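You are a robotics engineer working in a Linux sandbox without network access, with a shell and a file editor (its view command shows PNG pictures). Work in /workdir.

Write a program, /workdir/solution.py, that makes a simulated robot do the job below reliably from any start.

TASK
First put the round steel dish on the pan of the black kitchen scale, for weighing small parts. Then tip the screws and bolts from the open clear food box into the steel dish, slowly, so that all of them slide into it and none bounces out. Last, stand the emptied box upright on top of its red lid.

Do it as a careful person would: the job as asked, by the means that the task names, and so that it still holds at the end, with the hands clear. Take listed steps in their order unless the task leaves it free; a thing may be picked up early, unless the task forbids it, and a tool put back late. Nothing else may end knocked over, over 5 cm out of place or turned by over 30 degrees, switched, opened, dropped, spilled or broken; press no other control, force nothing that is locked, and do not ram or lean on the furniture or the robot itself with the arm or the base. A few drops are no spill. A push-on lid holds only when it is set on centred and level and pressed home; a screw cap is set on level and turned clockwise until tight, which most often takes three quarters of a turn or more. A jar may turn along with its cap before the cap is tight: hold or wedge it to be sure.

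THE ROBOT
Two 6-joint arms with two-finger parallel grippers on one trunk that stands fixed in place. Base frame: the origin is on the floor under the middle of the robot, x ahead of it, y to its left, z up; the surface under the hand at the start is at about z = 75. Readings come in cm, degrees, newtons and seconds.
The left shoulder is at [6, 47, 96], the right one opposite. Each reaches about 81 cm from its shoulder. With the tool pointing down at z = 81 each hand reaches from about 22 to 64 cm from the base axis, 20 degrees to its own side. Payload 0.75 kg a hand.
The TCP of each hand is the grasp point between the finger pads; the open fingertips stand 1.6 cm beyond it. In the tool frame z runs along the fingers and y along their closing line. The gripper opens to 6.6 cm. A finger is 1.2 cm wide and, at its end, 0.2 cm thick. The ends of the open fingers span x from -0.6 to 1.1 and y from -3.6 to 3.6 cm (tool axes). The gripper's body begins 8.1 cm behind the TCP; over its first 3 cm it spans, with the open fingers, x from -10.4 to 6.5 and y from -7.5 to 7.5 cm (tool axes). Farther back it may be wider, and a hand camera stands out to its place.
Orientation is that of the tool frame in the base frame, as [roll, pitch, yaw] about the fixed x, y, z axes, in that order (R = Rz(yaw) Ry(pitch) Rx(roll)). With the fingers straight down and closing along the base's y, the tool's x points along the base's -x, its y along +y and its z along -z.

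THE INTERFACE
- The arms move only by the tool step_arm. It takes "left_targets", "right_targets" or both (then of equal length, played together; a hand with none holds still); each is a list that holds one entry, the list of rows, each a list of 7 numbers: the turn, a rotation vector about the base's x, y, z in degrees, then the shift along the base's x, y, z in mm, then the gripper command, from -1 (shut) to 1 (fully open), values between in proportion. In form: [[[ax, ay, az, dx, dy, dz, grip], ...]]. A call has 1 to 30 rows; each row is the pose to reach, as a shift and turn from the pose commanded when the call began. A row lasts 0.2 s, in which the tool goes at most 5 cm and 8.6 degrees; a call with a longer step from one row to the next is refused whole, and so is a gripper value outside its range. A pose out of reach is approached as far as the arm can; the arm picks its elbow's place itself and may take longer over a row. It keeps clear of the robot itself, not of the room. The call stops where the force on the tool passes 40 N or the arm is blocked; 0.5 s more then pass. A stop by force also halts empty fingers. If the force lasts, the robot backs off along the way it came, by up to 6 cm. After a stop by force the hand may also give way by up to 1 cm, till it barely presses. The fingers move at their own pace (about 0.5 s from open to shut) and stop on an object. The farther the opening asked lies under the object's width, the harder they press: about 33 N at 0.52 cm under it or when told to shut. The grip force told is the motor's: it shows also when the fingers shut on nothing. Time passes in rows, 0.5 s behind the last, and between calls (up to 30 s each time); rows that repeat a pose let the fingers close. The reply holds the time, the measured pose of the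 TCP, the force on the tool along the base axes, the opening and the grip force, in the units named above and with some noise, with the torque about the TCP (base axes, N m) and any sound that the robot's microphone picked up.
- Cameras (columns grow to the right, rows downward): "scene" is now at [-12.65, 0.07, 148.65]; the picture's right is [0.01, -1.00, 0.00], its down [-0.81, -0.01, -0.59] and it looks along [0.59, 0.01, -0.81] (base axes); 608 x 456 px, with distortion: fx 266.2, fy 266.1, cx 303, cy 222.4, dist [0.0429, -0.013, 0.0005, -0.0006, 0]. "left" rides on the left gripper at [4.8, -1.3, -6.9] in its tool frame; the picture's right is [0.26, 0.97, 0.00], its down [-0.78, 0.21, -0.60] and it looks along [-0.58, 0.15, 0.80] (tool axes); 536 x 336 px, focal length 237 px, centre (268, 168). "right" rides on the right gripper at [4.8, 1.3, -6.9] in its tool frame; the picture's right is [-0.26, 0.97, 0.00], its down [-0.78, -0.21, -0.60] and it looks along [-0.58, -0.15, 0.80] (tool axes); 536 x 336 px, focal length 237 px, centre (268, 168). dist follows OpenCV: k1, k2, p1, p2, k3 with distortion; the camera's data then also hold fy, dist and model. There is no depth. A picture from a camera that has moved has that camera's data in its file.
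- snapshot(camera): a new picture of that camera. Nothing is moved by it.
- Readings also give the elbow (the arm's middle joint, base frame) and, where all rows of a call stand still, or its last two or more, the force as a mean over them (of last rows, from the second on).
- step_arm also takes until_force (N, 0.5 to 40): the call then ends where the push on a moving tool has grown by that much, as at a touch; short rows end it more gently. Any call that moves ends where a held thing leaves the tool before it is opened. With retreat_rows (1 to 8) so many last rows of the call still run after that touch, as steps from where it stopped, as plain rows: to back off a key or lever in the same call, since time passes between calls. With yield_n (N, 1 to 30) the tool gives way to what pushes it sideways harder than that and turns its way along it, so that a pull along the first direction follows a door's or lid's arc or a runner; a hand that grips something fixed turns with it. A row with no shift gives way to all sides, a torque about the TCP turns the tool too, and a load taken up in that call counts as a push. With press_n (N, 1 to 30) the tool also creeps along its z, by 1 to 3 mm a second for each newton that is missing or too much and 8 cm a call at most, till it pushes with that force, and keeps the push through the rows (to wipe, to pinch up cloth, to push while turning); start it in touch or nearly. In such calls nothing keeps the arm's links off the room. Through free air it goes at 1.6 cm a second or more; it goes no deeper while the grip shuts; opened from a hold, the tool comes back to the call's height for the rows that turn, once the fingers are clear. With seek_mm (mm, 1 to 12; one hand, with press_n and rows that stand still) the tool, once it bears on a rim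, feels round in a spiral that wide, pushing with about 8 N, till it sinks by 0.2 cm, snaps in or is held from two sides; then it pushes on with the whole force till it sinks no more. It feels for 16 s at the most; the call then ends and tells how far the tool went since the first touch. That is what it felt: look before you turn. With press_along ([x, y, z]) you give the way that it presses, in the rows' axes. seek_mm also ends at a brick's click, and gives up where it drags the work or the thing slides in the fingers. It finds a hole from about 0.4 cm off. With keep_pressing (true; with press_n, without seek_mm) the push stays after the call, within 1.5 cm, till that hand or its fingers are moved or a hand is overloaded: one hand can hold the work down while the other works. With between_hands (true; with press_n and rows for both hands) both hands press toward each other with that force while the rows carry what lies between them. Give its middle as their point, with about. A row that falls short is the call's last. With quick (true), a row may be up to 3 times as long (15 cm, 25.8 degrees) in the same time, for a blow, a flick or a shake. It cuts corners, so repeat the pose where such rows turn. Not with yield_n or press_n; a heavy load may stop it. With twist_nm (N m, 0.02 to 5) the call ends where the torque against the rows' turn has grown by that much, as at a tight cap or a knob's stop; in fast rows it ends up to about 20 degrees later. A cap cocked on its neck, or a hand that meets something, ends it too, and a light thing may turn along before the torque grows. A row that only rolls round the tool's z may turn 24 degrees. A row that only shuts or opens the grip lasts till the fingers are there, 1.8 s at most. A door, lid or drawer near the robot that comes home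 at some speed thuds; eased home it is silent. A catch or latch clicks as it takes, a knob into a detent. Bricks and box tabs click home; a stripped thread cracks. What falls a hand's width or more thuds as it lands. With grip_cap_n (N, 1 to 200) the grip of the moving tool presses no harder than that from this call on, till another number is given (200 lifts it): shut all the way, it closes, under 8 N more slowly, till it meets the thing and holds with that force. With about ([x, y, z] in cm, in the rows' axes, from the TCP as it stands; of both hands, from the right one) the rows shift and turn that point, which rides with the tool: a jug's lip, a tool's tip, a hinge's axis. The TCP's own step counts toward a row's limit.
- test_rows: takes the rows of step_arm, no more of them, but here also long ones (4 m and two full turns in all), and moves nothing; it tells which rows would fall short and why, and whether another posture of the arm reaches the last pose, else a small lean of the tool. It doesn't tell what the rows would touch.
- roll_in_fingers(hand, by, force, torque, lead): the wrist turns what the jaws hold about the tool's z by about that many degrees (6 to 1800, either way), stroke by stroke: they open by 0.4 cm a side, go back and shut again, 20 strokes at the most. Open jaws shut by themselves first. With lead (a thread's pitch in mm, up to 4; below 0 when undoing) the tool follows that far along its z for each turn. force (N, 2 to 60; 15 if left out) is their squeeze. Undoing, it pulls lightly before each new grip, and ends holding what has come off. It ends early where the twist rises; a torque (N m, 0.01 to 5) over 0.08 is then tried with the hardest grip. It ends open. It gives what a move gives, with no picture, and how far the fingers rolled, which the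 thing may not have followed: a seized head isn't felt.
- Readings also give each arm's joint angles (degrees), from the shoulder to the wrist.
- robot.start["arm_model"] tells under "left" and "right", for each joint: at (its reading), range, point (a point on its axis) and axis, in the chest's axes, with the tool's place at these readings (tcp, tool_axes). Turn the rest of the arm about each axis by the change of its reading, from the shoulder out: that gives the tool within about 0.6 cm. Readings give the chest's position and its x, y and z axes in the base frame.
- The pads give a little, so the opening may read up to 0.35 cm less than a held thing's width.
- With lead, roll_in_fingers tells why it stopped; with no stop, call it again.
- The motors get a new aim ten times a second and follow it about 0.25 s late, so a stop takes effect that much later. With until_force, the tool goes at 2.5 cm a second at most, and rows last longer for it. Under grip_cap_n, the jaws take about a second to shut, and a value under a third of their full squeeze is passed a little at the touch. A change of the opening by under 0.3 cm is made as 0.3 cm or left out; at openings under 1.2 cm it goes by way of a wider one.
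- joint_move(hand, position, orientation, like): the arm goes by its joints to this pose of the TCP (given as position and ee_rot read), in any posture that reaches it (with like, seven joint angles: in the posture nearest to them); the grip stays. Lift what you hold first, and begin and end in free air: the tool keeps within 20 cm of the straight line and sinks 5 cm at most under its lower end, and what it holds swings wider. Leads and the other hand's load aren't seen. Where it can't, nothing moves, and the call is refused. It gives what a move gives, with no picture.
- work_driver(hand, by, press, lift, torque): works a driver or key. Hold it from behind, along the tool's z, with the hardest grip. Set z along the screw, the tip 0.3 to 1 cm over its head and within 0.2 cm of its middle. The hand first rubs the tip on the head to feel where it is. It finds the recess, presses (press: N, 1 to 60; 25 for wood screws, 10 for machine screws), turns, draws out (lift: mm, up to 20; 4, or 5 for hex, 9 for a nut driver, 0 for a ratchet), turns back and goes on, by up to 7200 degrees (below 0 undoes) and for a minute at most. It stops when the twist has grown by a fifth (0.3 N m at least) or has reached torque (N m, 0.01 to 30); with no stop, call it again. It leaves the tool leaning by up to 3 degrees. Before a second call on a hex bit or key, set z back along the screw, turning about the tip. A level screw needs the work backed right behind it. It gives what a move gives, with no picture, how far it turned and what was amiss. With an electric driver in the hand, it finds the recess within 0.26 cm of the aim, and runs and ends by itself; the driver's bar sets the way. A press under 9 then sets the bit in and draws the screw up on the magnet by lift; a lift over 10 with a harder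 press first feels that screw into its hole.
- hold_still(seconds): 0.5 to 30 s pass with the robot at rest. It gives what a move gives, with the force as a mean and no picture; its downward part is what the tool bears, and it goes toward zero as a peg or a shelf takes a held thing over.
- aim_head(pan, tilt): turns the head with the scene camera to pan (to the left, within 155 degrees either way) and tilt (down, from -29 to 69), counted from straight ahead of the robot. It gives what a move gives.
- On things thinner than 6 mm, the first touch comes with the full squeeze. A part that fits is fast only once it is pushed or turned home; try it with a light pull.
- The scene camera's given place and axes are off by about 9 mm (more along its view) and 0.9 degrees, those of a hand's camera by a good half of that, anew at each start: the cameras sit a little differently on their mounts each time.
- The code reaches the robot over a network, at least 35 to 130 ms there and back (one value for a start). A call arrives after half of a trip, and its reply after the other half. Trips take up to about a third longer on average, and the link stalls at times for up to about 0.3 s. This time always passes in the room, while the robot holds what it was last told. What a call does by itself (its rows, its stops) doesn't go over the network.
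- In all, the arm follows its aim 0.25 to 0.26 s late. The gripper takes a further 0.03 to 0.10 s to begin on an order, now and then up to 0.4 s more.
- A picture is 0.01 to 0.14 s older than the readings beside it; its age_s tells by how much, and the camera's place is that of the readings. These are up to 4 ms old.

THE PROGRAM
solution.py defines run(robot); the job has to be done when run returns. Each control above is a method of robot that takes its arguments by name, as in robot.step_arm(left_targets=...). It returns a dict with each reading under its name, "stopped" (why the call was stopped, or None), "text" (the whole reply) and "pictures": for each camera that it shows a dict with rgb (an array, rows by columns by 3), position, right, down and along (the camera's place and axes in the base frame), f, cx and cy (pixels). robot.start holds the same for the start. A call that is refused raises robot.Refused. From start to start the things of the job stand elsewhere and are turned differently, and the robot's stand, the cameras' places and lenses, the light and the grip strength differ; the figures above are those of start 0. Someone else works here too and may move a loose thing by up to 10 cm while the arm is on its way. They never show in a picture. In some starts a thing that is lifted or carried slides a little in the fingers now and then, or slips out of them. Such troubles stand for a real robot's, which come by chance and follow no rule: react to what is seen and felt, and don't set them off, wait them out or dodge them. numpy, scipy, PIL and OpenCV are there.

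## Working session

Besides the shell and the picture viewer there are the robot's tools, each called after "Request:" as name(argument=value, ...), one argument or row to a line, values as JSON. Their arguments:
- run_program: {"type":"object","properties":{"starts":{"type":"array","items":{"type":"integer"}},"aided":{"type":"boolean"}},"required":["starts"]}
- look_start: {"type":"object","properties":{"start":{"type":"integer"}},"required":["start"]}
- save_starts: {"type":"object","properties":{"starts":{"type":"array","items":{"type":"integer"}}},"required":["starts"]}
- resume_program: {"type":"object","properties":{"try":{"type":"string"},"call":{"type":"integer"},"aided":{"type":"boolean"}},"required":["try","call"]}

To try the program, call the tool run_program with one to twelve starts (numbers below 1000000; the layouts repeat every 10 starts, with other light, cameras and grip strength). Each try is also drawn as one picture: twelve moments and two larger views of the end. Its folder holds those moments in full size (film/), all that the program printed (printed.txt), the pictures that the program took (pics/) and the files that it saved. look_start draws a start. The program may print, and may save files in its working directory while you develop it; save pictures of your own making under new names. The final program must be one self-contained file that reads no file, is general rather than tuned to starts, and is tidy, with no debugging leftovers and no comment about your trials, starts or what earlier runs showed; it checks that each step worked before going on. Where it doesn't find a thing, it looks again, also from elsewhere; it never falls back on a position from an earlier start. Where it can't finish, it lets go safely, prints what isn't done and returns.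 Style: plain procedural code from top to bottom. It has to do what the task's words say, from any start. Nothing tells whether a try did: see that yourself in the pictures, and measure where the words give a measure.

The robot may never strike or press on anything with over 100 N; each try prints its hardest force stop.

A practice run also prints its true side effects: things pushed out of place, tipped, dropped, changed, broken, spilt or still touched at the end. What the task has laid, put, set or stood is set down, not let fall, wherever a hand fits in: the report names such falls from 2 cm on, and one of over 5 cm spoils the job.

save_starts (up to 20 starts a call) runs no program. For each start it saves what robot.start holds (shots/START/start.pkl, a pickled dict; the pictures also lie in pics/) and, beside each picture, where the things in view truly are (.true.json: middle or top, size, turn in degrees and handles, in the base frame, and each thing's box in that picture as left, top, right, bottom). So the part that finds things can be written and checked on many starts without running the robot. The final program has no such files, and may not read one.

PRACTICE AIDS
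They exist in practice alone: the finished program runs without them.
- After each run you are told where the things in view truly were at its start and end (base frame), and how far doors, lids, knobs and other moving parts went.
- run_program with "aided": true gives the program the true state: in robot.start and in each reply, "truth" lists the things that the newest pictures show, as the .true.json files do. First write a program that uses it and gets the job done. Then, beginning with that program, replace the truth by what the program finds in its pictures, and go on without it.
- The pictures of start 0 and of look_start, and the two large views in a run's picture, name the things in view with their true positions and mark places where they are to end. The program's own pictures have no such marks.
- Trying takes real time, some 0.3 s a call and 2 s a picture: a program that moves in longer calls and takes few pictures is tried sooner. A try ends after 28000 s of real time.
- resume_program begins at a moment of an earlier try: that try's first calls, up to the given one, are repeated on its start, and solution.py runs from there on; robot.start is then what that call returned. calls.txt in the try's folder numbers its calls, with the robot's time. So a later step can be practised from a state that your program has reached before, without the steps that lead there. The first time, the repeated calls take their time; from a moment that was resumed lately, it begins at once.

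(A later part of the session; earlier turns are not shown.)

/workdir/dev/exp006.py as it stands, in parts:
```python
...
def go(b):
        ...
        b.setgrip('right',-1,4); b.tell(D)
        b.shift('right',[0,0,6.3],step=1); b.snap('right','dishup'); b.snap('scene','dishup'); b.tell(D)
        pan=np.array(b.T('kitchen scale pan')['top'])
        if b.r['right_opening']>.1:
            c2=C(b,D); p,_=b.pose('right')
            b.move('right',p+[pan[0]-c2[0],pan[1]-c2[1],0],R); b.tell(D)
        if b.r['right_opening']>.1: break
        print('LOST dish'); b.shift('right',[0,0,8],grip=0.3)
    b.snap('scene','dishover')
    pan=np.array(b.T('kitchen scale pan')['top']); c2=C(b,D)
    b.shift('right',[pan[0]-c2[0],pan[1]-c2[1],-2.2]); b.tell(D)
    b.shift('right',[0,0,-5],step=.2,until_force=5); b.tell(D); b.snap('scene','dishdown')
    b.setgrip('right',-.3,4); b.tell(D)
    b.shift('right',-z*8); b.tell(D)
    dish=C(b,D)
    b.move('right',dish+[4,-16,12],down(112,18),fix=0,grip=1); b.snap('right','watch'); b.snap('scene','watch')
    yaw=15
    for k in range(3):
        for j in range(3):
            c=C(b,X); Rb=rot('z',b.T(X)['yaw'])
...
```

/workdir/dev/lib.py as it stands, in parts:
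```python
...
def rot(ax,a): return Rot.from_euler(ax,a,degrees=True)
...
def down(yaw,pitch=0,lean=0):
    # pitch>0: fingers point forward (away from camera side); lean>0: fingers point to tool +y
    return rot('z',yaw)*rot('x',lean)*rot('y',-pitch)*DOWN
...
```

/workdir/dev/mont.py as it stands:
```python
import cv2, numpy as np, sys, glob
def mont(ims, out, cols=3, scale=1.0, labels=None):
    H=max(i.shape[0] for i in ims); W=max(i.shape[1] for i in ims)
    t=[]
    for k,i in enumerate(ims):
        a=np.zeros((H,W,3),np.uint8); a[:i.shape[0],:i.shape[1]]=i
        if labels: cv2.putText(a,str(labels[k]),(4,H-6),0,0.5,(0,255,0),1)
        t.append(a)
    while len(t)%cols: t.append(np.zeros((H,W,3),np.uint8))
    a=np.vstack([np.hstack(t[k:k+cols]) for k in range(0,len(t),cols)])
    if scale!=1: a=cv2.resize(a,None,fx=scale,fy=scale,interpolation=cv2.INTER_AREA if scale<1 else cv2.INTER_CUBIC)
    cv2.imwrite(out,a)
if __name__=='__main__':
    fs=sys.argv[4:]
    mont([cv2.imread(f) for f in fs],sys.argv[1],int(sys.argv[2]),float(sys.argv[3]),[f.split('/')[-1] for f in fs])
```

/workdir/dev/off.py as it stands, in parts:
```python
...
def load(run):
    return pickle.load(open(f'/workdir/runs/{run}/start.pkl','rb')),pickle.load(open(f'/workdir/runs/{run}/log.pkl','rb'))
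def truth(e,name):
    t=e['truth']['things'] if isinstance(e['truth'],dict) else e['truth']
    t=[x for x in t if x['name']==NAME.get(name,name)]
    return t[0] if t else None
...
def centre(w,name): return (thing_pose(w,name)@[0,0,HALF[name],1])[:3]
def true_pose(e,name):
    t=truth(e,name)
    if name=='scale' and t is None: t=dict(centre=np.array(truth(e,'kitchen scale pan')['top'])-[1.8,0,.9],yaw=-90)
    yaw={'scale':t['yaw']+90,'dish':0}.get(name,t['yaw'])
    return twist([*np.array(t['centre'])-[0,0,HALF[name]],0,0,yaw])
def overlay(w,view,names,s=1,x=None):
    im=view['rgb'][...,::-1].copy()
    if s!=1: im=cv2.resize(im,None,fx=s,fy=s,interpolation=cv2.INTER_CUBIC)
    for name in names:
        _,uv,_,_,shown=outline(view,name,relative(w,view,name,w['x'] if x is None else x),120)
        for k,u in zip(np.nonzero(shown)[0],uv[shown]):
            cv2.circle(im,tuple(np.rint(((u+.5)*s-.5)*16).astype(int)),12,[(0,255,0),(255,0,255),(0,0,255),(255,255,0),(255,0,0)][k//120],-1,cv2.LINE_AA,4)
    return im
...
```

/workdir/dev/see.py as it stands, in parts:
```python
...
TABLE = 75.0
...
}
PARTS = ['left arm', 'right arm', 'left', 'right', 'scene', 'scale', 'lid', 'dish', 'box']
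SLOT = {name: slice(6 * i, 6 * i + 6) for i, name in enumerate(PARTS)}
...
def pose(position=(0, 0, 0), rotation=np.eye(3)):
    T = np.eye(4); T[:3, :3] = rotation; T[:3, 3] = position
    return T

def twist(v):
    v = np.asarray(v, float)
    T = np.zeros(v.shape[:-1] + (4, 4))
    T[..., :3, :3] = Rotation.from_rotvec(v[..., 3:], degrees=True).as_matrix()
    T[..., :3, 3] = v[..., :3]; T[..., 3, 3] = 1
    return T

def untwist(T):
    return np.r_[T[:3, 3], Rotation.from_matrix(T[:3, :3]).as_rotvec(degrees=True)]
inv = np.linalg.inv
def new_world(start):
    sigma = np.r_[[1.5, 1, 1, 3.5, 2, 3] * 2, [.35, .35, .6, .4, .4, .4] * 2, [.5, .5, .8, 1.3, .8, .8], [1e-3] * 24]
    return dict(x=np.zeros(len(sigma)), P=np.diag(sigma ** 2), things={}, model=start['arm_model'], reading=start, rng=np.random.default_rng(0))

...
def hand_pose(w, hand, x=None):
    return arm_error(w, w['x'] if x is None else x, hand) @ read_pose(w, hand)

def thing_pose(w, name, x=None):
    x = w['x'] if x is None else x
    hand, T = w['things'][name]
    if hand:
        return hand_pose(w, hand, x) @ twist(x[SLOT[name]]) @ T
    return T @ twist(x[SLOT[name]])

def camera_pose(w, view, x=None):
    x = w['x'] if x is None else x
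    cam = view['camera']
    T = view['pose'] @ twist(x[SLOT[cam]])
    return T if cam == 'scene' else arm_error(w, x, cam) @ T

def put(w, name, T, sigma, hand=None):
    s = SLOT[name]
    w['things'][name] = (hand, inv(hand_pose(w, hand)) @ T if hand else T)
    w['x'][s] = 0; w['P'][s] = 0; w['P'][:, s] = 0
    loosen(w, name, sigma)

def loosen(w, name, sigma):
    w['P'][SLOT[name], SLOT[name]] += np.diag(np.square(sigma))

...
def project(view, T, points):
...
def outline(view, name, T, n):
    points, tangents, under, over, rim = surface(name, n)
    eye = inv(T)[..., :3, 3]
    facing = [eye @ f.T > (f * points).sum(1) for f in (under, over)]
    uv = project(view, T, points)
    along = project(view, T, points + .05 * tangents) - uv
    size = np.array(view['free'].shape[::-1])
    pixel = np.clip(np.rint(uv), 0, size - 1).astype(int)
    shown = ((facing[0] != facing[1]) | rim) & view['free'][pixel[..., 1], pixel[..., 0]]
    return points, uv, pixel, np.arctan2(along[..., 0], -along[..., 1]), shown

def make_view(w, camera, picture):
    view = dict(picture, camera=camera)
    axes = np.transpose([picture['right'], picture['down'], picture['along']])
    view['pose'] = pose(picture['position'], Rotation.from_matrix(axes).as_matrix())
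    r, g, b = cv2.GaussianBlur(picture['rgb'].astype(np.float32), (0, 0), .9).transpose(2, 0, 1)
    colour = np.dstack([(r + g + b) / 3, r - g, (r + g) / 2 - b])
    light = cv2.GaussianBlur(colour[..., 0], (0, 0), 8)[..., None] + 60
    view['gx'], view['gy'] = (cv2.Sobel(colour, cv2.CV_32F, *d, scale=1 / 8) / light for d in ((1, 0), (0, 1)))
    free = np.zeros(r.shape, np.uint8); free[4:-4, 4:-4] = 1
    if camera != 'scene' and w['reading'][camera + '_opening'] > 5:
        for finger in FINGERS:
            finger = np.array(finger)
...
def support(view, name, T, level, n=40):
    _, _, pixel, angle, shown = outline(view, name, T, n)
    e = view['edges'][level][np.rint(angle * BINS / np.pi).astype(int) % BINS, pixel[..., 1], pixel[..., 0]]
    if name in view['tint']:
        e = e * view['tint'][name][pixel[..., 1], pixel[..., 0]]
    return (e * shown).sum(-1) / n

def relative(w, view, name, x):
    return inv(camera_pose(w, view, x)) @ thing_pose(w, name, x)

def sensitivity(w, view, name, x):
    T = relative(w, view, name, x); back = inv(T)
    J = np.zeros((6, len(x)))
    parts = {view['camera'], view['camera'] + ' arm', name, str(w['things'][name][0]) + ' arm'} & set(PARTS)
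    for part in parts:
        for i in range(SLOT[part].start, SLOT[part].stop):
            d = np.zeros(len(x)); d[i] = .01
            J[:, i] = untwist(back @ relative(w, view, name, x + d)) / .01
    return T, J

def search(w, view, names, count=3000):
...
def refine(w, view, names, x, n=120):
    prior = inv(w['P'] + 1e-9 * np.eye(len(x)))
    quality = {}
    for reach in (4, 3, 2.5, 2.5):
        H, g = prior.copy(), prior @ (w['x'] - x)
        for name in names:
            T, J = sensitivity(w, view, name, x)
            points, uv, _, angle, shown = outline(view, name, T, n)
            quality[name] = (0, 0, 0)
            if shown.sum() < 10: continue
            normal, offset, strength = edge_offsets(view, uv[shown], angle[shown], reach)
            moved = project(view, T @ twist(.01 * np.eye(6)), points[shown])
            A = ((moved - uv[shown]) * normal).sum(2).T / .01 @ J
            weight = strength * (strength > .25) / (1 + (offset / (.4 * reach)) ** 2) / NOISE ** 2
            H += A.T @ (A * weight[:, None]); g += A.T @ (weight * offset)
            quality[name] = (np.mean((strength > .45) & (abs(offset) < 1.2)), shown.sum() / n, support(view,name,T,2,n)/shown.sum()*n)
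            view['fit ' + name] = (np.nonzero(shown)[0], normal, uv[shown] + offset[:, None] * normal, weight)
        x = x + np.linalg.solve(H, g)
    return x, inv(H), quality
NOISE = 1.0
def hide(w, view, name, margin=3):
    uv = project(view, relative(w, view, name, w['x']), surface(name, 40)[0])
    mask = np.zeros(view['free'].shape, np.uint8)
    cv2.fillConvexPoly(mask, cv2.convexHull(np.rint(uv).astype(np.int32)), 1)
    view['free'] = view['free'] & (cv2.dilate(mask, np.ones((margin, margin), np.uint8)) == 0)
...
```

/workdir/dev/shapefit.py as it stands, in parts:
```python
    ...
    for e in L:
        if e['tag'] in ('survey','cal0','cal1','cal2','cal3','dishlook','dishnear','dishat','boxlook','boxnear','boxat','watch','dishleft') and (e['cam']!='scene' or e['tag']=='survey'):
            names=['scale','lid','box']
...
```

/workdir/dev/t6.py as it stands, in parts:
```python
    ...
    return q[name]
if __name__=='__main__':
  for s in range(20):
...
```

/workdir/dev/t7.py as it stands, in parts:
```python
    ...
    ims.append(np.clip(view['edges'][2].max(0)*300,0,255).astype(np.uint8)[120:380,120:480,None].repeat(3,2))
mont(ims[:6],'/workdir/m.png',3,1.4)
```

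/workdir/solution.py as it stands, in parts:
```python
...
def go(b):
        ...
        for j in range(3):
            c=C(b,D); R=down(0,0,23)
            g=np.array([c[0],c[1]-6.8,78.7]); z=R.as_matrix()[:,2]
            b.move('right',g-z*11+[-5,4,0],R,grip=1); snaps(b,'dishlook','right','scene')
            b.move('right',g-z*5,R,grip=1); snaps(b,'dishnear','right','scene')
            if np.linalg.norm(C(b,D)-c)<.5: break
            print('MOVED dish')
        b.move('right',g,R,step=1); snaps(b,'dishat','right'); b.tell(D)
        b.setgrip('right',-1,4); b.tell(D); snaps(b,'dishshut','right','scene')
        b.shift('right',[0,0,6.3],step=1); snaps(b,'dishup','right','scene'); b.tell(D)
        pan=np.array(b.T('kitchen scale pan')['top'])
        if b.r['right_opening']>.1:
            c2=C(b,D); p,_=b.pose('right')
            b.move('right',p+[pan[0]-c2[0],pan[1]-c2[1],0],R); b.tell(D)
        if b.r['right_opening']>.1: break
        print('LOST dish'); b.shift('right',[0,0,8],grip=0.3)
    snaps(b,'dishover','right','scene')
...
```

```bash
cd /workdir/dev; cat > rep.py <<'E'
from off import *
REST={'scale':(0,.02,.1),'lid':(1.3,.2,2.5),'dish':(0,.02,.1),'box':(0,.02,.1)}
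AREA={'scale':(-25,35),'lid':(-5,55),'dish':(-50,15),'box':(0,55)}
def survey(w,view,name):
    z,sz,st=REST[name]
    g=np.array(np.meshgrid(np.arange(15,68,1.),np.arange(*AREA[name],1.),[TABLE+z],[0],[0],[0] if name=='dish' else np.arange(-90,90,15))).reshape(6,-1).T
    C=inv(camera_pose(w,view))
    sc=np.concatenate([support(view,name,C@twist(c),0,24) for c in np.array_split(g,10)])
    put(w,name,twist(g[sc.argmax()]),[2,2,sz,st,st,10 if name!='dish' else 1e-3])
    return fit(w,view,[name])
def fit(w,view,names,count=3000):
    x=search(w,view,names,count); w['x'],w['P'],q=refine(w,view,names,x); return q
def slide(name,a,b): return [a,a,1e-3,1e-3,1e-3,b if name!='dish' else 1e-3]
def replay(run,verbose=True,pics=None,cams=('left','right','scene')):
    st,L=load(run); w=new_world(st); out=[]; ims=[]; held=None
    for i,e in enumerate(L):
        tag,cam=e['tag'],e['cam']; w['reading']=e['r']; names=None
        new=tag!=L[i-1]['tag']
        if tag=='survey':
            view=make_view(w,cam,e['pic']); q={}
            for n in ('scale','lid','dish','box'): q.update(survey(w,view,n)); hide(w,view,n)
            names=list(q)
        else:
            if tag.startswith('cal'): names=['scale','lid','dish','box']
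            elif tag in('dishlook','dishnear','dishat') and cam=='right':
                t=true_pose(e,'dish')
                if np.linalg.norm((t-thing_pose(w,'dish'))[:2,3])>3 or w['things']['dish'][0]: put(w,'dish',t,[1,1,.02,.1,.1,1e-3])
                loosen(w,'dish',slide('dish',1.5,0)); names=['dish']
            elif tag in('dishshut','dishup','dishover','dishdown'):
                if tag=='dishshut' and new: put(w,'dish',thing_pose(w,'dish'),[1,.6,.4,5,5,12],'right')
                elif new: loosen(w,'dish',[.3,.1,.3,3,3,3])
                names=['dish']
            elif tag in ('dishleft','watch'):
                if tag=='dishleft' and new: put(w,'dish',pose([*thing_pose(w,'dish')[:2,3],76.8]),[1,1,.03,.1,.1,1e-3])
                names=['dish','scale']
            elif tag in('boxlook','boxnear','boxat') and cam=='left':
                loosen(w,'box',slide('box',1.5,6)); names=['box']
            elif tag in('boxshut','boxup','full','empty','lidover','liddown') or tag.startswith('pour'):
                if tag=='boxshut' and new: put(w,'box',thing_pose(w,'box'),[.4,.7,.3,4,3,4],'left')
                elif new: loosen(w,'box',[.4,.03,.4,.5,3,.5])
                names=['box']
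                if cam not in cams: continue
            elif tag=='end':
                if new: put(w,'box',thing_pose(w,'box'),[.6,.6,.4,4,4,4]); loosen(w,'lid',[.3,.3,.2,2,2,2])
                names=['box','lid']
            if not names: continue
            view=make_view(w,cam,e['pic']); q=fit(w,view,names)
        s=f'{tag:10s}{cam:6s}'
        for n in names:
            t=truth(e,n); err=centre(w,n)-t['centre'] if t else np.full(3,np.nan)
            T=thing_pose(w,n); tl=np.degrees(np.arccos(T[2,2]))-t['tilt'] if t and 'tilt' in t else np.nan
            s+=f" {n} {err.round(1)} t{tl:.0f} q{q[n][0]:.2f},{q[n][1]:.1f},{q[n][2]:.2f}"
            out.append((run,tag,cam,n,err,tl,q[n]))
        if verbose: print(s)
        if pics and (tag,cam) in pics: ims.append(overlay(w,view,names))
    if ims: mont(ims,'/workdir/m.png',3)
    return out,w
if __name__=='__main__':
    o,w=replay(sys.argv[1],pics=[(t,'left') for t in ('boxat','boxshut','boxup','full','pour61','pour101','empty','lidover')]+[('dishup','right'),('full','right'),('pour81','right'),('lidover','right')]); print(w['x'][:30].reshape(-1,6))
E
time python3 rep.py 007_start15
```

```text
survey    scene  scale [nan nan nan] tnan q1.00,1.0,0.72 lid [ 2.4 -0.3  0.1] t0 q1.00,1.0,0.79 dish [ 2.6 -0.6  0. ] t0 q0.82,1.2,0.56 box [ 2.1 -0.8  0.1] t0 q0.59,2.5,0.32
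cal0      left   scale [ 2.2 -0.3 -0. ] t0 q0.71,0.5,0.59 lid [ 1.9 -0.2 -0. ] t0 q0.99,0.6,0.80 dish [ 2.  -0.5  0. ] t0 q0.00,0.0,0.00 box [ 1.6 -0.7  0.1] t0 q0.38,1.9,0.28
cal1      left   scale [1.3 0.4 0. ] t0 q0.97,0.7,0.80 lid [0.7 0.6 0.1] t1 q1.00,0.5,0.79 dish [ 1.7  0.2 -0. ] t0 q0.90,0.7,0.65 box [0.7 0.  0. ] t0 q0.50,0.4,0.33
cal2      left   scale [0.6 0.4 0. ] t0 q0.88,0.6,0.76 lid [0.1 0.7 0. ] t1 q1.00,0.6,0.81 dish [ 1.2  0.2 -0. ] t0 q1.00,0.3,0.75 box [0.2 0.1 0. ] t0 q0.56,0.9,0.30
cal3      left   scale [0.8 0.4 0. ] t0 q0.97,0.6,0.76 lid [0.4 0.6 0.1] t0 q1.00,0.9,0.80 dish [ 1.3  0.1 -0. ] t0 q0.00,0.0,0.00 box [0.5 0.1 0. ] t0 q0.58,1.3,0.39
cal0      right  scale [ 0.4  0.1 -0. ] t0 q0.91,0.8,0.71 lid [0.2 0.2 0.1] t0 q1.00,1.0,0.80 dish [0.5 0.  0. ] t0 q0.97,0.2,0.77 box [ 0.2 -0.1  0. ] t0 q0.67,1.6,0.40
cal1      right  scale [ 0.3  0.  -0. ] t0 q0.96,0.8,0.79 lid [0.1 0.1 0. ] t0 q1.00,0.2,0.78 dish [0.4 0.  0. ] t0 q0.94,0.3,0.75 box [ 0.2 -0.2  0. ] t0 q0.54,1.3,0.39
cal2      right  scale [ 0.3  0.1 -0. ] t0 q0.52,0.5,0.41 lid [0.1 0.1 0. ] t0 q0.00,0.0,0.00 dish [0.4 0.1 0. ] t0 q0.74,0.7,0.52 box [ 0.2 -0.2  0. ] t0 q0.49,1.1,0.28
cal       scene  scale [0.3 0.1 0. ] t0 q0.78,1.0,0.64 lid [0.2 0.1 0.1] t0 q1.00,1.0,0.79 dish [0.4 0.1 0. ] t0 q0.71,1.2,0.42 box [ 0.2 -0.2  0. ] t0 q0.64,2.5,0.31
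dishlook  right  dish [0.2 0.1 0. ] t0 q0.78,0.8,0.58
dishnear  right  dish [0.  0.2 0. ] t0 q0.77,0.4,0.53
dishat    right  dish [0.6 0.3 0. ] t0 q0.80,0.3,0.54
dishshut  right  dish [ 0.6  0.  -1.7] t5 q0.37,0.7,0.32
dishshut  scene  dish [ 0.5 -0.3 -1.7] t5 q0.36,1.3,0.16
dishup    right  dish [ 0.8 -0.5 -1.4] t8 q0.35,0.7,0.25
dishup    scene  dish [ 0.8 -0.5 -1.5] t8 q0.47,1.3,0.34
dishover  right  dish [ 0.8 -0.6 -1.8] t5 q0.36,0.7,0.21
dishover  scene  dish [ 0.8 -0.5 -1.8] t4 q0.31,1.3,0.32
dishdown  right  dish [ 0.8 -0.6 -1.8] t3 q0.33,0.7,0.26
dishdown  scene  dish [ 0.8 -0.6 -1.8] t3 q0.35,1.3,0.28
dishleft  right  dish [-0.2  0.4  0. ] t0 q0.96,0.4,0.69 scale [ 0.2  0.  -0. ] t0 q0.44,0.4,0.29
dishleft  scene  dish [-0.1  0.3  0. ] t0 q0.79,1.2,0.67 scale [ 0.2  0.1 -0. ] t0 q0.62,1.0,0.58
watch     right  dish [-0.1  0.3  0. ] t0 q0.35,1.3,0.24 scale [ 0.2  0.1 -0. ] t0 q0.56,0.8,0.49
watch     scene  dish [-0.1  0.3  0. ] t0 q0.85,1.2,0.68 scale [ 0.2  0.1 -0. ] t0 q0.65,1.0,0.61
boxlook   left   box [0.3 0.2 0. ] t0 q0.43,2.2,0.29
boxnear   left   box [0.6 0.1 0. ] t0 q0.41,2.0,0.32
boxat     left   box [0.8 0.3 0.1] t0 q0.44,1.6,0.25
boxshut   left   box [1.1 0.6 0.3] t3 q0.40,2.1,0.27
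boxshut   scene  box [1.2 0.6 0.3] t3 q0.16,2.5,0.10
boxup     left   box [1.3 0.5 0.4] t5 q0.31,2.1,0.26
boxup     scene  box [1.3 0.5 0.4] t5 q0.13,2.5,0.06
boxup     right  box [1.3 0.5 0.4] t5 q0.19,2.4,0.07
full      left   box [ 0.6 -0.8  0.1] t3 q0.37,2.0,0.25
full      scene  box [ 0.6 -0.8  0.1] t3 q0.16,2.5,0.09
full      right  box [ 0.6 -0.8  0.1] t3 q0.34,2.2,0.18
pour61highleft   box [ 0.5 -0.8 -2. ] t-2 q0.29,2.2,0.21
pour61highscene  box [ 0.5 -0.8 -2. ] t-2 q0.19,2.5,0.08
pour61highright  box [ 0.5 -0.8 -2. ] t-2 q0.15,1.8,0.05
pour61    left   box [ 0.2 -0.7 -1.6] t4 q0.31,2.1,0.24
pour61    scene  box [ 0.2 -0.7 -1.5] t4 q0.12,2.5,0.06
pour61    right  box [ 0.2 -0.7 -1.5] t4 q0.18,2.4,0.07
pour81    left   box [ 0.1 -1.3 -1.4] t5 q0.35,2.2,0.22
pour81    scene  box [ 0.1 -1.3 -1.4] t5 q0.07,2.5,-0.06
pour81    right  box [ 0.1 -1.3 -1.4] t5 q0.15,2.4,0.03
pour101   left   box [-0.3 -2.  -0.9] t7 q0.38,2.2,0.23
pour101   scene  box [-0.3 -2.  -0.9] t7 q0.11,2.5,0.02
pour101   right  box [-0.3 -2.  -0.9] t7 q0.18,2.3,0.05
pour121   left   box [-0.5 -2.2 -0.1] t6 q0.29,2.2,0.19
pour121   scene  box [-0.5 -2.2 -0.2] t6 q0.30,2.5,0.11
pour121   right  box [-0.5 -2.2 -0.2] t6 q0.13,2.4,0.01
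poured    right  box [ 1.5  0.5 -0.6] t5 q0.16,1.4,0.10
poured    scene  box [ 1.5  0.5 -0.6] t5 q0.09,2.2,0.02
empty     left   box [ 0.4 -2.   0.4] t1 q0.36,2.2,0.27
empty     scene  box [ 0.4 -2.   0.4] t1 q0.24,2.5,0.17
empty     right  box [ 0.4 -2.   0.4] t1 q0.27,2.1,0.19
lidover   left   box [ 0.4 -2.   0.3] t1 q0.38,2.2,0.25
lidover   scene  box [ 0.4 -2.   0.3] t1 q0.28,2.5,0.16
lidover   right  box [ 0.4 -2.   0.3] t1 q0.23,0.9,0.12
liddown   left   box [ 0.5 -1.8  0.1] t4 q0.23,2.6,0.13
liddown   scene  box [ 0.4 -1.8  0.1] t4 q0.30,2.4,0.11
liddown   right  box [ 0.4 -1.9  0.1] t4 q0.30,1.3,0.19
end       left   box [1.1 7.2 8. ] t5 q0.47,2.0,0.35 lid [0.2 0.  0.3] t1 q0.83,1.0,0.44
end       scene  box [1.2 7.4 8.1] t5 q0.09,2.5,-0.01 lid [ 0.2 -0.   0.2] t1 q1.00,1.0,0.43
end       right  box [1.1 7.2 8. ] t4 q0.10,1.3,-0.03 lid [ 0.2 -0.   0.2] t0 q0.64,0.7,0.43
[[ 0.12 -0.06 -0.41 -0.25  0.37  3.68]
 [-0.51  0.6  -0.9   0.95  0.73 -1.  ]
 [ 0.1  -0.01  1.11  0.1   0.5  -0.38]
 [ 0.07  0.28  0.17  0.27 -0.12 -0.14]
 [-1.28  0.88 -1.42  1.07  0.67 -0.06]]
real	0m49.227s
user	0m58.506s
sys	0m1.295s
```

View /workdir/m.png

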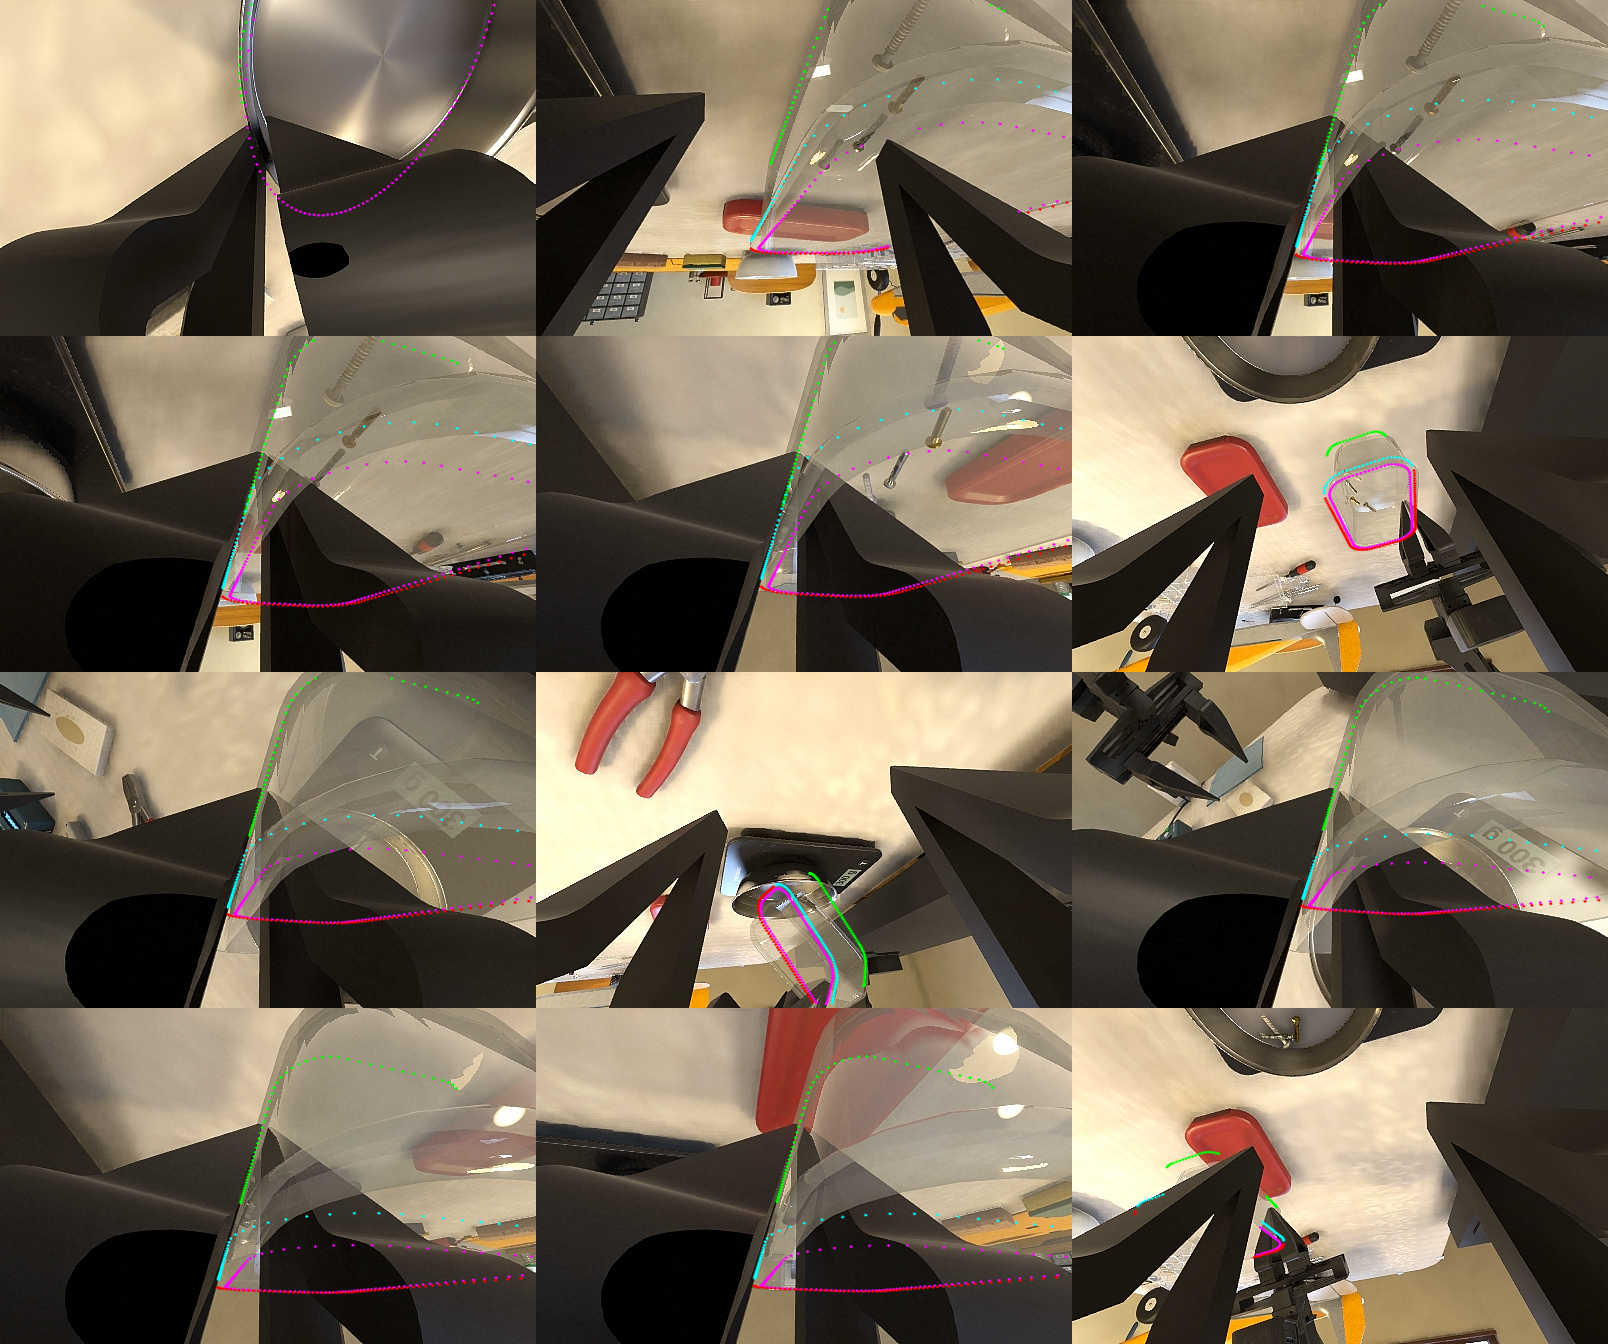

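```bash
cd /workdir/dev; python3 - <<'E'
s=open('see.py').read()
s=s.replace("'scene', 'scale', 'lid', 'dish', 'box']","'scene', 'scale', 'lid', 'dish', 'box', 'shake']").replace("[1e-3] * 24","[1e-3] * 30")
s=s.replace("T = view['pose'] @ twist(x[SLOT[cam]])","T = view['pose'] @ twist(x[SLOT[cam]] + x[SLOT['shake']])")
s=s.replace("parts = {view['camera'],","parts = {'shake', view['camera'],")
s=s.replace("""    s = SLOT[name]
    w['things'][name] = (hand, inv(hand_pose(w, hand)) @ T if hand else T)
    w['x'][s] = 0""","""    w['things'][name] = (hand, inv(hand_pose(w, hand)) @ T if hand else T)
    reset(w, name, sigma)

def reset(w, name, sigma):
    s = SLOT[name]
    w['x'][s] = 0""")
s=s.replace("    view = dict(picture, camera=camera)\n","    view = dict(picture, camera=camera)\n    reset(w, 'shake', [.1, .1, .3, .05, .05, .05] if camera == 'scene' else [.08, .08, .15, .15, .15, .15])\n")
# image-length weights
s=s.replace("""    return points, uv, pixel, np.arctan2(along[..., 0], -along[..., 1]), shown""","""    length = np.hypot(along[..., 0], along[..., 1])
    shown = shown * np.minimum(1, length / .05 * np.linalg.norm(eye, axis=-1, keepdims=True) / view['f'])
    return points, uv, pixel, np.arctan2(along[..., 0], -along[..., 1]), shown""")
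s=s.replace("            points, uv, _, angle, shown = outline(view, name, T, n)\n","            points, uv, _, angle, share = outline(view, name, T, n); shown = share > 0\n")
s=s.replace("weight = strength * (strength > .25) / (1 + (offset / (.4 * reach)) ** 2) / NOISE ** 2","weight = share[shown] * strength * (strength > .2) / (1 + (offset / (.4 * reach)) ** 2) / (NOISE ** 2 + (MODEL[name] * view['f'] / np.linalg.norm(T[:3, 3])) ** 2)")
s=s.replace("shown.sum() / n, support(view,name,T,2,n)/shown.sum()*n)","share.sum() / n, support(view,name,T,2,n)/share.sum()*n)")
s+="MODEL={'scale':.1,'lid':.1,'dish':.1,'box':.3}\n"
open('see.py','w').write(s)
s=open('off.py').read()
s=s.replace("        for k,u in zip","        shown=shown>0\n        for k,u in zip")
open('off.py','w').write(s)
s=open('rep.py').read()
s=s.replace("                names=['dish']\n","                names=['dish']\n                if cam!='scene': continue\n")
s=s.replace("cams=('left','right','scene')","cams=('right','scene')")
s=s.replace("if new: put(w,'box',thing_pose(w,'box'),[.6,.6,.4,4,4,4]);","if new: put(w,'box',last,[.6,.6,.4,4,4,4]);")
s=s.replace("        s=f'{tag:10s}","        last=thing_pose(w,'box')\n        s=f'{tag:10s}")
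s=s.replace("elif tag in('boxlook','boxnear','boxat') and","elif tag in('boxlook','boxnear') and").replace("elif tag in('dishlook','dishnear','dishat') and","elif tag in('dishlook','dishnear') and")
a=s.index("if __name__")
s=s[:a]+'''def table(outs):
    keys=[]
    for o in outs:
        if o[1:4] not in keys: keys.append(o[1:4])
    for k in keys:
        r=[o for o in outs if o[1:4]==k]
        if k[0].startswith('cal') and k[:2]!=('cal','scene'): 
            if k[2]!='scale': continue
        print(f"{k[0]:10s} {k[1]:5s} {k[2]:5s} err",' '.join(f"{np.linalg.norm(o[4]):.1f}" for o in r),' tilt',' '.join(f"{o[5]:.0f}" for o in r),' q',' '.join(f"{o[6][2]*100:.0f}" for o in r))
def job(r): return replay(r,False)[0]
if __name__=='__main__':
    from multiprocessing import Pool
    cv2.setNumThreads(1)
    with Pool(2) as p: outs=sum(p.map(job,sys.argv[1:]),[])
    pickle.dump(outs,open('/tmp/outs.pkl','wb')); table(outs)
'''
open('rep.py','w').write(s)
E
export OMP_NUM_THREADS=1 OPENBLAS_NUM_THREADS=1; time python3 rep.py 007_start1{0,2,3,4,5,6}
```

```text
survey     scene scale err nan nan 4.4 nan nan nan  tilt nan nan 0 nan nan nan  q 54 70 64 67 72 67
survey     scene lid   err 4.4 2.2 4.7 1.0 2.6 2.7  tilt 0 1 1 0 0 1  q 81 76 80 81 79 78
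survey     scene dish  err 3.0 2.4 3.8 1.2 2.7 2.2  tilt 0 0 0 0 0 0  q 52 48 46 55 55 53
survey     scene box   err 3.3 1.7 3.9 0.6 2.3 2.0  tilt 0 0 0 0 0 0  q 33 29 35 36 32 35
cal0       left  scale err 3.2 2.1 3.7 1.5 2.4 2.5  tilt 0 0 0 0 0 0  q 68 69 68 65 66 67
cal1       left  scale err 2.0 1.6 2.5 1.1 1.7 1.9  tilt 0 0 0 0 0 0  q 55 66 39 63 79 71
cal2       left  scale err 1.2 1.0 1.7 0.6 1.2 1.5  tilt 0 0 0 0 0 0  q 57 70 55 64 73 70
cal3       left  scale err 1.1 0.9 1.7 0.5 1.1 1.3  tilt 0 0 0 0 0 0  q 82 79 77 80 76 80
cal0       right scale err 0.8 0.3 1.0 0.5 0.5 0.7  tilt 0 0 0 0 0 0  q 56 72 68 70 71 71
cal1       right scale err 0.2 0.0 0.6 0.4 0.3 0.6  tilt 0 0 0 0 0 0  q 50 62 55 51 79 72
cal2       right scale err 0.2 0.1 0.6 0.3 0.2 0.6  tilt 0 0 0 0 0 0  q 58 59 59 57 45 52
cal        scene scale err 0.2 0.1 0.7 0.4 0.3 0.7  tilt 0 0 0 0 0 0  q 49 65 60 60 63 63
cal        scene lid   err 0.3 0.3 0.7 0.2 0.2 0.5  tilt 1 0 0 0 0 0  q 81 76 80 81 79 78
cal        scene dish  err 0.3 0.4 0.6 0.5 0.2 0.7  tilt 0 0 0 0 0 0  q 48 41 46 47 42 50
cal        scene box   err 0.1 0.4 0.5 0.1 0.3 0.5  tilt 0 0 0 0 0 0  q 33 28 34 35 32 35
dishlook   right dish  err 0.2 0.1 0.3 0.1 0.5 0.3 0.2 0.1 0.3  tilt 0 0 0 0 0 0 0 0 0  q 57 54 57 57 70 57 57 57 52
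dishnear   right dish  err 0.3 0.4 0.1 0.2 0.6 0.3 0.4 0.5 0.3  tilt 0 0 0 0 0 0 0 0 0  q 52 74 57 62 78 69 69 68 63
dishshut   scene dish  err 0.6 0.9 0.8 2.2 0.8 0.3 0.5  tilt 1 -2 -3 5 1 0 -0  q 50 46 41 35 50 46 47
dishup     scene dish  err 0.6 0.6 0.4 0.8 0.7 0.3 0.5  tilt 1 1 2 2 2 -1 -1  q 59 52 58 60 48 50 48
dishover   scene dish  err 0.4 0.2 0.7 0.3 0.1 0.5  tilt 3 3 2 3 1 1  q 60 62 58 60 63 52
dishdown   scene dish  err 0.4 0.1 0.6 0.8 0.3 1.0  tilt 3 3 3 2 2 1  q 56 59 59 54 65 55
dishleft   right dish  err 0.1 0.3 0.9 0.7 0.3 0.9  tilt 0 0 0 0 0 0  q 70 64 71 70 69 66
dishleft   right scale err 0.4 0.2 0.6 0.4 0.3 0.7  tilt 0 0 0 0 0 0  q 54 58 50 49 48 55
dishleft   scene dish  err 0.1 0.4 0.8 0.6 0.3 0.8  tilt 0 0 0 0 0 0  q 66 66 60 59 68 60
dishleft   scene scale err 0.4 0.2 0.5 0.4 0.3 0.7  tilt 0 0 0 0 0 0  q 61 64 60 57 67 62
watch      right dish  err 0.1 0.2 0.7 0.6 0.2 0.8  tilt 0 0 0 0 0 0  q 39 53 53 46 49 42
watch      right scale err 0.3 0.3 0.6 0.4 0.4 0.7  tilt 0 0 0 0 0 0  q 35 45 41 47 30 50
watch      scene dish  err 0.1 0.2 0.6 0.5 0.2 0.7  tilt 0 0 0 0 0 0  q 66 66 62 60 69 61
watch      scene scale err 0.3 0.3 0.6 0.4 0.4 0.7  tilt 0 0 0 0 0 0  q 60 65 59 61 70 64
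boxlook    left  box   err 0.7 0.2 0.5 0.3 0.4 1.0  tilt 0 0 0 0 0 0  q 27 29 28 30 28 28
boxnear    left  box   err 0.4 0.2 0.4 0.3 0.3 0.9  tilt 0 0 0 0 0 0  q 29 33 32 34 29 35
boxshut    scene box   err 1.2 0.8 2.3 1.9 0.8 2.1  tilt 4 6 11 2 5 -1  q 21 14 16 20 20 20
boxup      scene box   err 1.3 1.6 2.8 1.7 0.7 2.3  tilt 5 5 13 5 10 2  q 21 14 13 16 18 14
boxup      right box   err 1.3 2.1 3.2 1.5 1.3 2.3  tilt 4 4 12 4 10 2  q 28 18 15 3 11 13
full       scene box   err 1.6 2.8 2.2 1.4 2.2 2.0  tilt 7 -1 10 8 7 0  q 16 15 20 18 18 22
full       right box   err 1.3 3.3 2.0 1.7 1.5 0.7  tilt 3 -1 10 8 8 -0  q 14 7 15 4 17 15
pour61high scene box   err 1.2 4.6 1.4 2.6 0.3 1.4  tilt 2 3 -5 -15 2 -2  q 27 7 12 17 26 15
pour61high right box   err 1.3 4.9 1.2 3.0 0.3 1.3  tilt 2 3 -4 -15 2 -2  q 12 15 16 5 22 22
pour61     scene box   err 1.9 4.3 1.1 2.5 0.2 1.8  tilt 3 -8 -3 -18 -4 -9  q 14 17 29 22 21 8
pour61     right box   err 1.7 4.4 1.1 2.6 0.5 2.2  tilt 3 -8 -4 -18 -5 -8  q 16 5 10 7 26 4
pour81     scene box   err 1.2 4.9 1.0 1.8 1.7 2.6  tilt 2 -1 -5 -26 -10 -8  q 8 14 16 21 30 28
pour81     right box   err 1.1 5.2 0.9 1.4 1.4 2.0  tilt 1 -1 -5 -26 -10 -8  q 7 20 23 7 15 4
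pour101    scene box   err 0.9 5.3 0.9 1.2 1.1 1.7  tilt -0 -0 -7 -36 -9 -7  q 7 13 14 8 11 12
pour101    right box   err 0.8 5.2 0.7 1.3 0.8 1.3  tilt -1 -0 -7 -36 -8 -7  q 13 11 22 7 23 11
pour121    scene box   err 0.5 5.4 0.7 1.3 0.5 0.8  tilt -2 4 -7 -40 -4 -3  q 21 18 18 30 21 19
pour121    right box   err 0.4 6.0 0.7 1.3 0.5 0.7  tilt -2 3 -7 -40 -4 -2  q 16 20 18 10 26 17
poured     right box   err 0.8 6.2 1.0 1.0 0.5 1.6  tilt 0 -3 -2 26 -0 -4  q 46 27 21 7 27 14
poured     scene box   err 0.8 6.5 0.9 1.1 0.4 1.6  tilt 1 -2 -2 26 -0 -4  q 23 6 4 18 12 6
empty      scene box   err 0.9 5.9 1.2 1.1 0.4 0.6  tilt 3 1 8 21 1 1  q 19 13 22 8 26 22
empty      right box   err 0.9 6.1 1.1 0.8 0.4 0.6  tilt 1 1 7 25 2 0  q 24 11 20 4 34 12
lidover    scene box   err 0.9 5.2 1.2 1.4 0.3 0.3  tilt 0 5 10 9 2 0  q 28 16 31 16 19 26
lidover    right box   err 0.8 5.2 1.2 1.5 0.3 0.3  tilt 0 5 10 9 2 0  q 19 14 -0 4 16 21
liddown    scene box   err 1.6 4.6 1.5 1.8 0.4 0.8  tilt 2 3 14 8 4 1  q 19 28 27 13 21 20
liddown    right box   err 1.5 4.9 1.5 2.2 0.3 0.7  tilt 2 4 14 6 2 1  q 21 30 7 10 31 15
end        left  box   err 1.4 5.1 1.5 2.2 0.4 1.0  tilt -2 2 12 13 -1 0  q 36 38 20 29 41 40
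end        left  lid   err 0.1 0.3 0.4 0.6 0.3 0.9  tilt 1 0 1 -1 1 -1  q 47 47 48 44 45 40
end        scene box   err 0.8 5.1 1.4 2.3 0.3 0.9  tilt -2 2 10 13 -0 1  q 31 25 29 18 32 37
end        scene lid   err 0.1 0.2 0.5 0.3 0.3 0.9  tilt 1 1 1 -1 1 -1  q 39 46 40 42 43 40
end        right box   err 0.7 5.0 1.4 2.4 0.4 0.9  tilt -1 2 11 13 -0 0  q 32 27 0 11 42 28
end        right lid   err 0.3 0.2 0.5 0.4 0.4 0.9  tilt 0 0 1 -1 1 -1  q 39 61 53 56 64 44
real	2m3.957s
user	3m54.083s
sys	0m4.084s
```

```bash
cd /workdir/dev; cat > t8.py <<'E'
# cache the calibrated worlds just before the box is gripped
from rep import *
import rep
def job(run):
    st,L=load(run); n=[i for i,e in enumerate(L) if e['tag']=='boxshut'][0]
    rep.load=lambda r:(st,L[:n])
    o,w=replay(run,False); pickle.dump(w,open(f'/tmp/w_{run}.pkl','wb'))
if __name__=='__main__':
    from multiprocessing import Pool
    cv2.setNumThreads(1)
    with Pool(2) as p: p.map(job,sys.argv[1:])
E
cat > t9.py <<'E'
from rep import *
import copy
from lib import rot,down
GRIP=pose([-2.5,-4,4.8],(rot('x',10)*down(0,25)).as_matrix())
def gripped(w,L):
    e=[e for e in L if e['tag']=='boxshut'][0]; w['reading']=e['r']
    H=hand_pose(w,'left'); d=untwist(inv(H)@thing_pose(w,'box')@GRIP)*[1,0,1,0,1,0]
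    put(w,'box',H@twist(d)@inv(GRIP),[.8,.1,.8,1,3,1],'left'); return d
def prep(view,bg,mode):
    if mode>=1:
        grey=view['rgb'].mean(2).astype(np.float32); dark=cv2.GaussianBlur(grey,(0,0),.8)<.35*np.percentile(grey,70)
        if mode>=2 and bg is not None:
            g0=bg['rgb'].mean(2).astype(np.float32); dark&=cv2.GaussianBlur(g0,(0,0),.8)>.35*np.percentile(g0,70)
        m=cv2.dilate(np.uint8(dark),np.ones((7,7),np.uint8))>0
        view['free']=view['free']&~m
    if mode>=2 and bg is not None:
        view['edges']=[a-np.maximum(b,0) for a,b in zip(view['edges'],bg['edges'])]
def job(run):
    st,L=load(run); w0=pickle.load(open(f'/tmp/w_{run}.pkl','rb')); gripped(w0,L); out={}
    off=centre(w0,'scale')-true_pose(L[0],'scale')[:3,3]-[0,0,.9]
    bgs={}
    for e in L:
        if (e['tag'],e['cam']) in(('watch','scene'),('watch2','right')): w0['reading']=e['r']; bgs[e['cam']]=make_view(w0,e['cam'],e['pic'])
    for e in L:
        if e['tag'] in TAGS and e['cam']!='left':
            w0['reading']=e['r']; v0=make_view(w0,e['cam'],e['pic']); t=truth(e,'box')
            out[e['tag'],'none',0]=(np.linalg.norm(centre(w0,'box')-off-t['centre']),0)
            for mode in (0,1,2):
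                w=copy.deepcopy(w0); v=dict(v0); prep(v,bgs[e['cam']] if e['tag'].startswith('pour') or (e['cam']=='scene' and e['tag']=='lidover') else None,mode)
                q=fit(w,v,['box'],1500)
                out[e['tag'],e['cam'],mode]=(np.linalg.norm(centre(w,'box')-off-t['centre']),q['box'][2])
    return out
TAGS=('full','pour61high','pour61','pour81','pour101','empty','lidover')
if __name__=='__main__':
    from multiprocessing import Pool
    cv2.setNumThreads(1)
    with Pool(2) as p: outs=p.map(job,sys.argv[1:])
    for t in TAGS:
        print(t,'none',' '.join(f"{o[t,'none',0][0]:.1f}" for o in outs))
        for c in ('scene','right'): print('   ',c,' | '.join(' '.join(f"{o[t,c,m][0]:.1f}" for o in outs) for m in (0,1,2)),' q',' '.join(f"{o[t,c,2][1]*100:.0f}" for o in outs))
E
export OMP_NUM_THREADS=1 OPENBLAS_NUM_THREADS=1; python3 t8.py 007_start1{0,2,3,4,5,6}; time python3 t9.py 007_start1{0,2,3,4,5,6}
```

```text
full none 0.2 0.3 0.4 0.2 0.3 0.3
    scene 1.9 2.0 1.2 1.6 1.8 0.4 | 2.1 1.9 1.0 1.6 0.4 0.2 | 2.1 1.9 1.0 1.6 0.4 0.2  q 34 27 33 31 30 34
    right 0.6 0.5 0.5 0.1 0.3 0.4 | 0.5 0.6 0.5 0.1 0.3 0.5 | 0.5 0.6 0.5 0.1 0.3 0.5  q 39 40 44 27 38 29
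pour61high none 0.4 0.5 0.4 0.4 1.3 0.5
    scene 0.7 0.5 0.6 0.8 0.6 0.7 | 1.0 0.4 0.6 0.4 0.4 1.0 | 1.0 0.5 0.6 0.8 0.4 0.9  q 6 21 17 0 18 -9
    right 0.5 0.7 0.6 0.3 0.4 0.5 | 0.7 0.6 0.5 0.5 0.8 0.5 | 0.5 0.8 0.6 0.3 0.7 0.5  q 24 22 23 24 24 20
pour61 none 0.4 0.5 0.2 0.4 1.6 0.5
    scene 3.9 1.9 0.3 0.4 0.7 0.7 | 1.7 0.7 0.3 0.5 2.8 0.8 | 0.4 0.4 0.3 0.4 0.7 0.9  q -16 2 25 -2 0 -4
    right 0.5 0.2 0.4 0.2 0.4 0.5 | 0.4 0.2 0.2 0.2 0.5 0.5 | 0.5 0.2 0.4 0.2 0.1 0.5  q 29 29 20 19 19 17
pour81 none 0.4 0.6 0.2 0.5 1.6 0.6
    scene 3.0 0.6 3.1 2.5 3.8 2.4 | 2.2 0.6 0.7 2.3 3.0 2.9 | 0.4 0.6 0.7 0.3 4.3 0.9  q 13 9 5 11 9 16
    right 0.3 0.5 0.5 0.5 0.4 0.2 | 0.4 0.8 0.3 0.7 0.6 0.4 | 0.6 0.5 0.5 0.4 0.4 0.3  q 20 24 25 13 22 12
pour101 none 0.4 0.6 0.4 0.5 1.7 0.6
    scene 3.0 1.3 4.0 2.8 3.6 1.3 | 2.5 1.2 3.9 0.8 3.0 1.7 | 0.6 1.2 0.7 0.8 1.7 0.7  q 5 9 15 7 6 2
    right 0.4 0.6 0.3 0.4 0.4 0.5 | 0.5 0.6 0.4 0.3 0.5 0.5 | 0.4 0.3 0.3 0.4 0.5 0.5  q 23 20 29 19 24 18
empty none 0.2 1.3 0.4 0.3 1.4 0.3
    scene 1.8 0.9 1.4 1.5 0.5 0.2 | 1.7 0.9 1.4 0.2 0.3 0.2 | 1.7 0.9 1.4 0.2 0.3 0.2  q 32 32 31 29 39 37
    right 0.6 0.2 0.5 0.2 0.7 0.4 | 0.5 0.2 0.5 0.2 0.7 0.4 | 0.5 0.2 0.5 0.2 0.7 0.4  q 38 41 42 27 43 27
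lidover none 0.1 1.4 0.4 0.3 1.4 0.2
    scene 3.2 0.9 0.5 0.6 1.2 0.7 | 0.4 0.5 0.6 0.4 0.3 0.4 | 0.4 0.5 0.6 0.5 0.3 0.4  q 11 25 38 24 34 25
    right 0.7 0.6 3.4 0.4 1.1 0.6 | 0.4 0.5 1.2 0.4 0.6 0.7 | 0.4 0.5 1.2 0.4 0.6 0.7  q 46 42 34 30 29 32
real	0m48.244s
user	1m32.638s
sys	0m2.011s
```

```bash
cd /workdir/dev; cat > t10.py <<'E'
from t9 import *
rows={}
for run in sys.argv[1:]:
    st,L=load(run); w0=pickle.load(open(f'/tmp/w_{run}.pkl','rb')); gripped(w0,L)
    for e in L:
        if e['cam']=='right' and e['tag'] in('full','empty','lidover'):
            w=copy.deepcopy(w0); w['reading']=e['r']; v=make_view(w,'right',e['pic']); prep(v,None,1); fit(w,v,['box'])
            u,vv=project(v,relative(w,v,'box',w['x']),np.array([[0,0,3.]]))[0].astype(int)
            im=cv2.copyMakeBorder(v['rgb'][...,::-1],70,70,70,70,0)[vv:vv+140,u:u+140]
            rows.setdefault(e['tag'],[]).append(cv2.resize(im,(280,280),interpolation=cv2.INTER_CUBIC))
mont(sum(rows.values(),[]),'/workdir/m.png',6)
E
python3 t10.py 007_start1{0,2,3,4,5,6}
```

```text
(no output)
```

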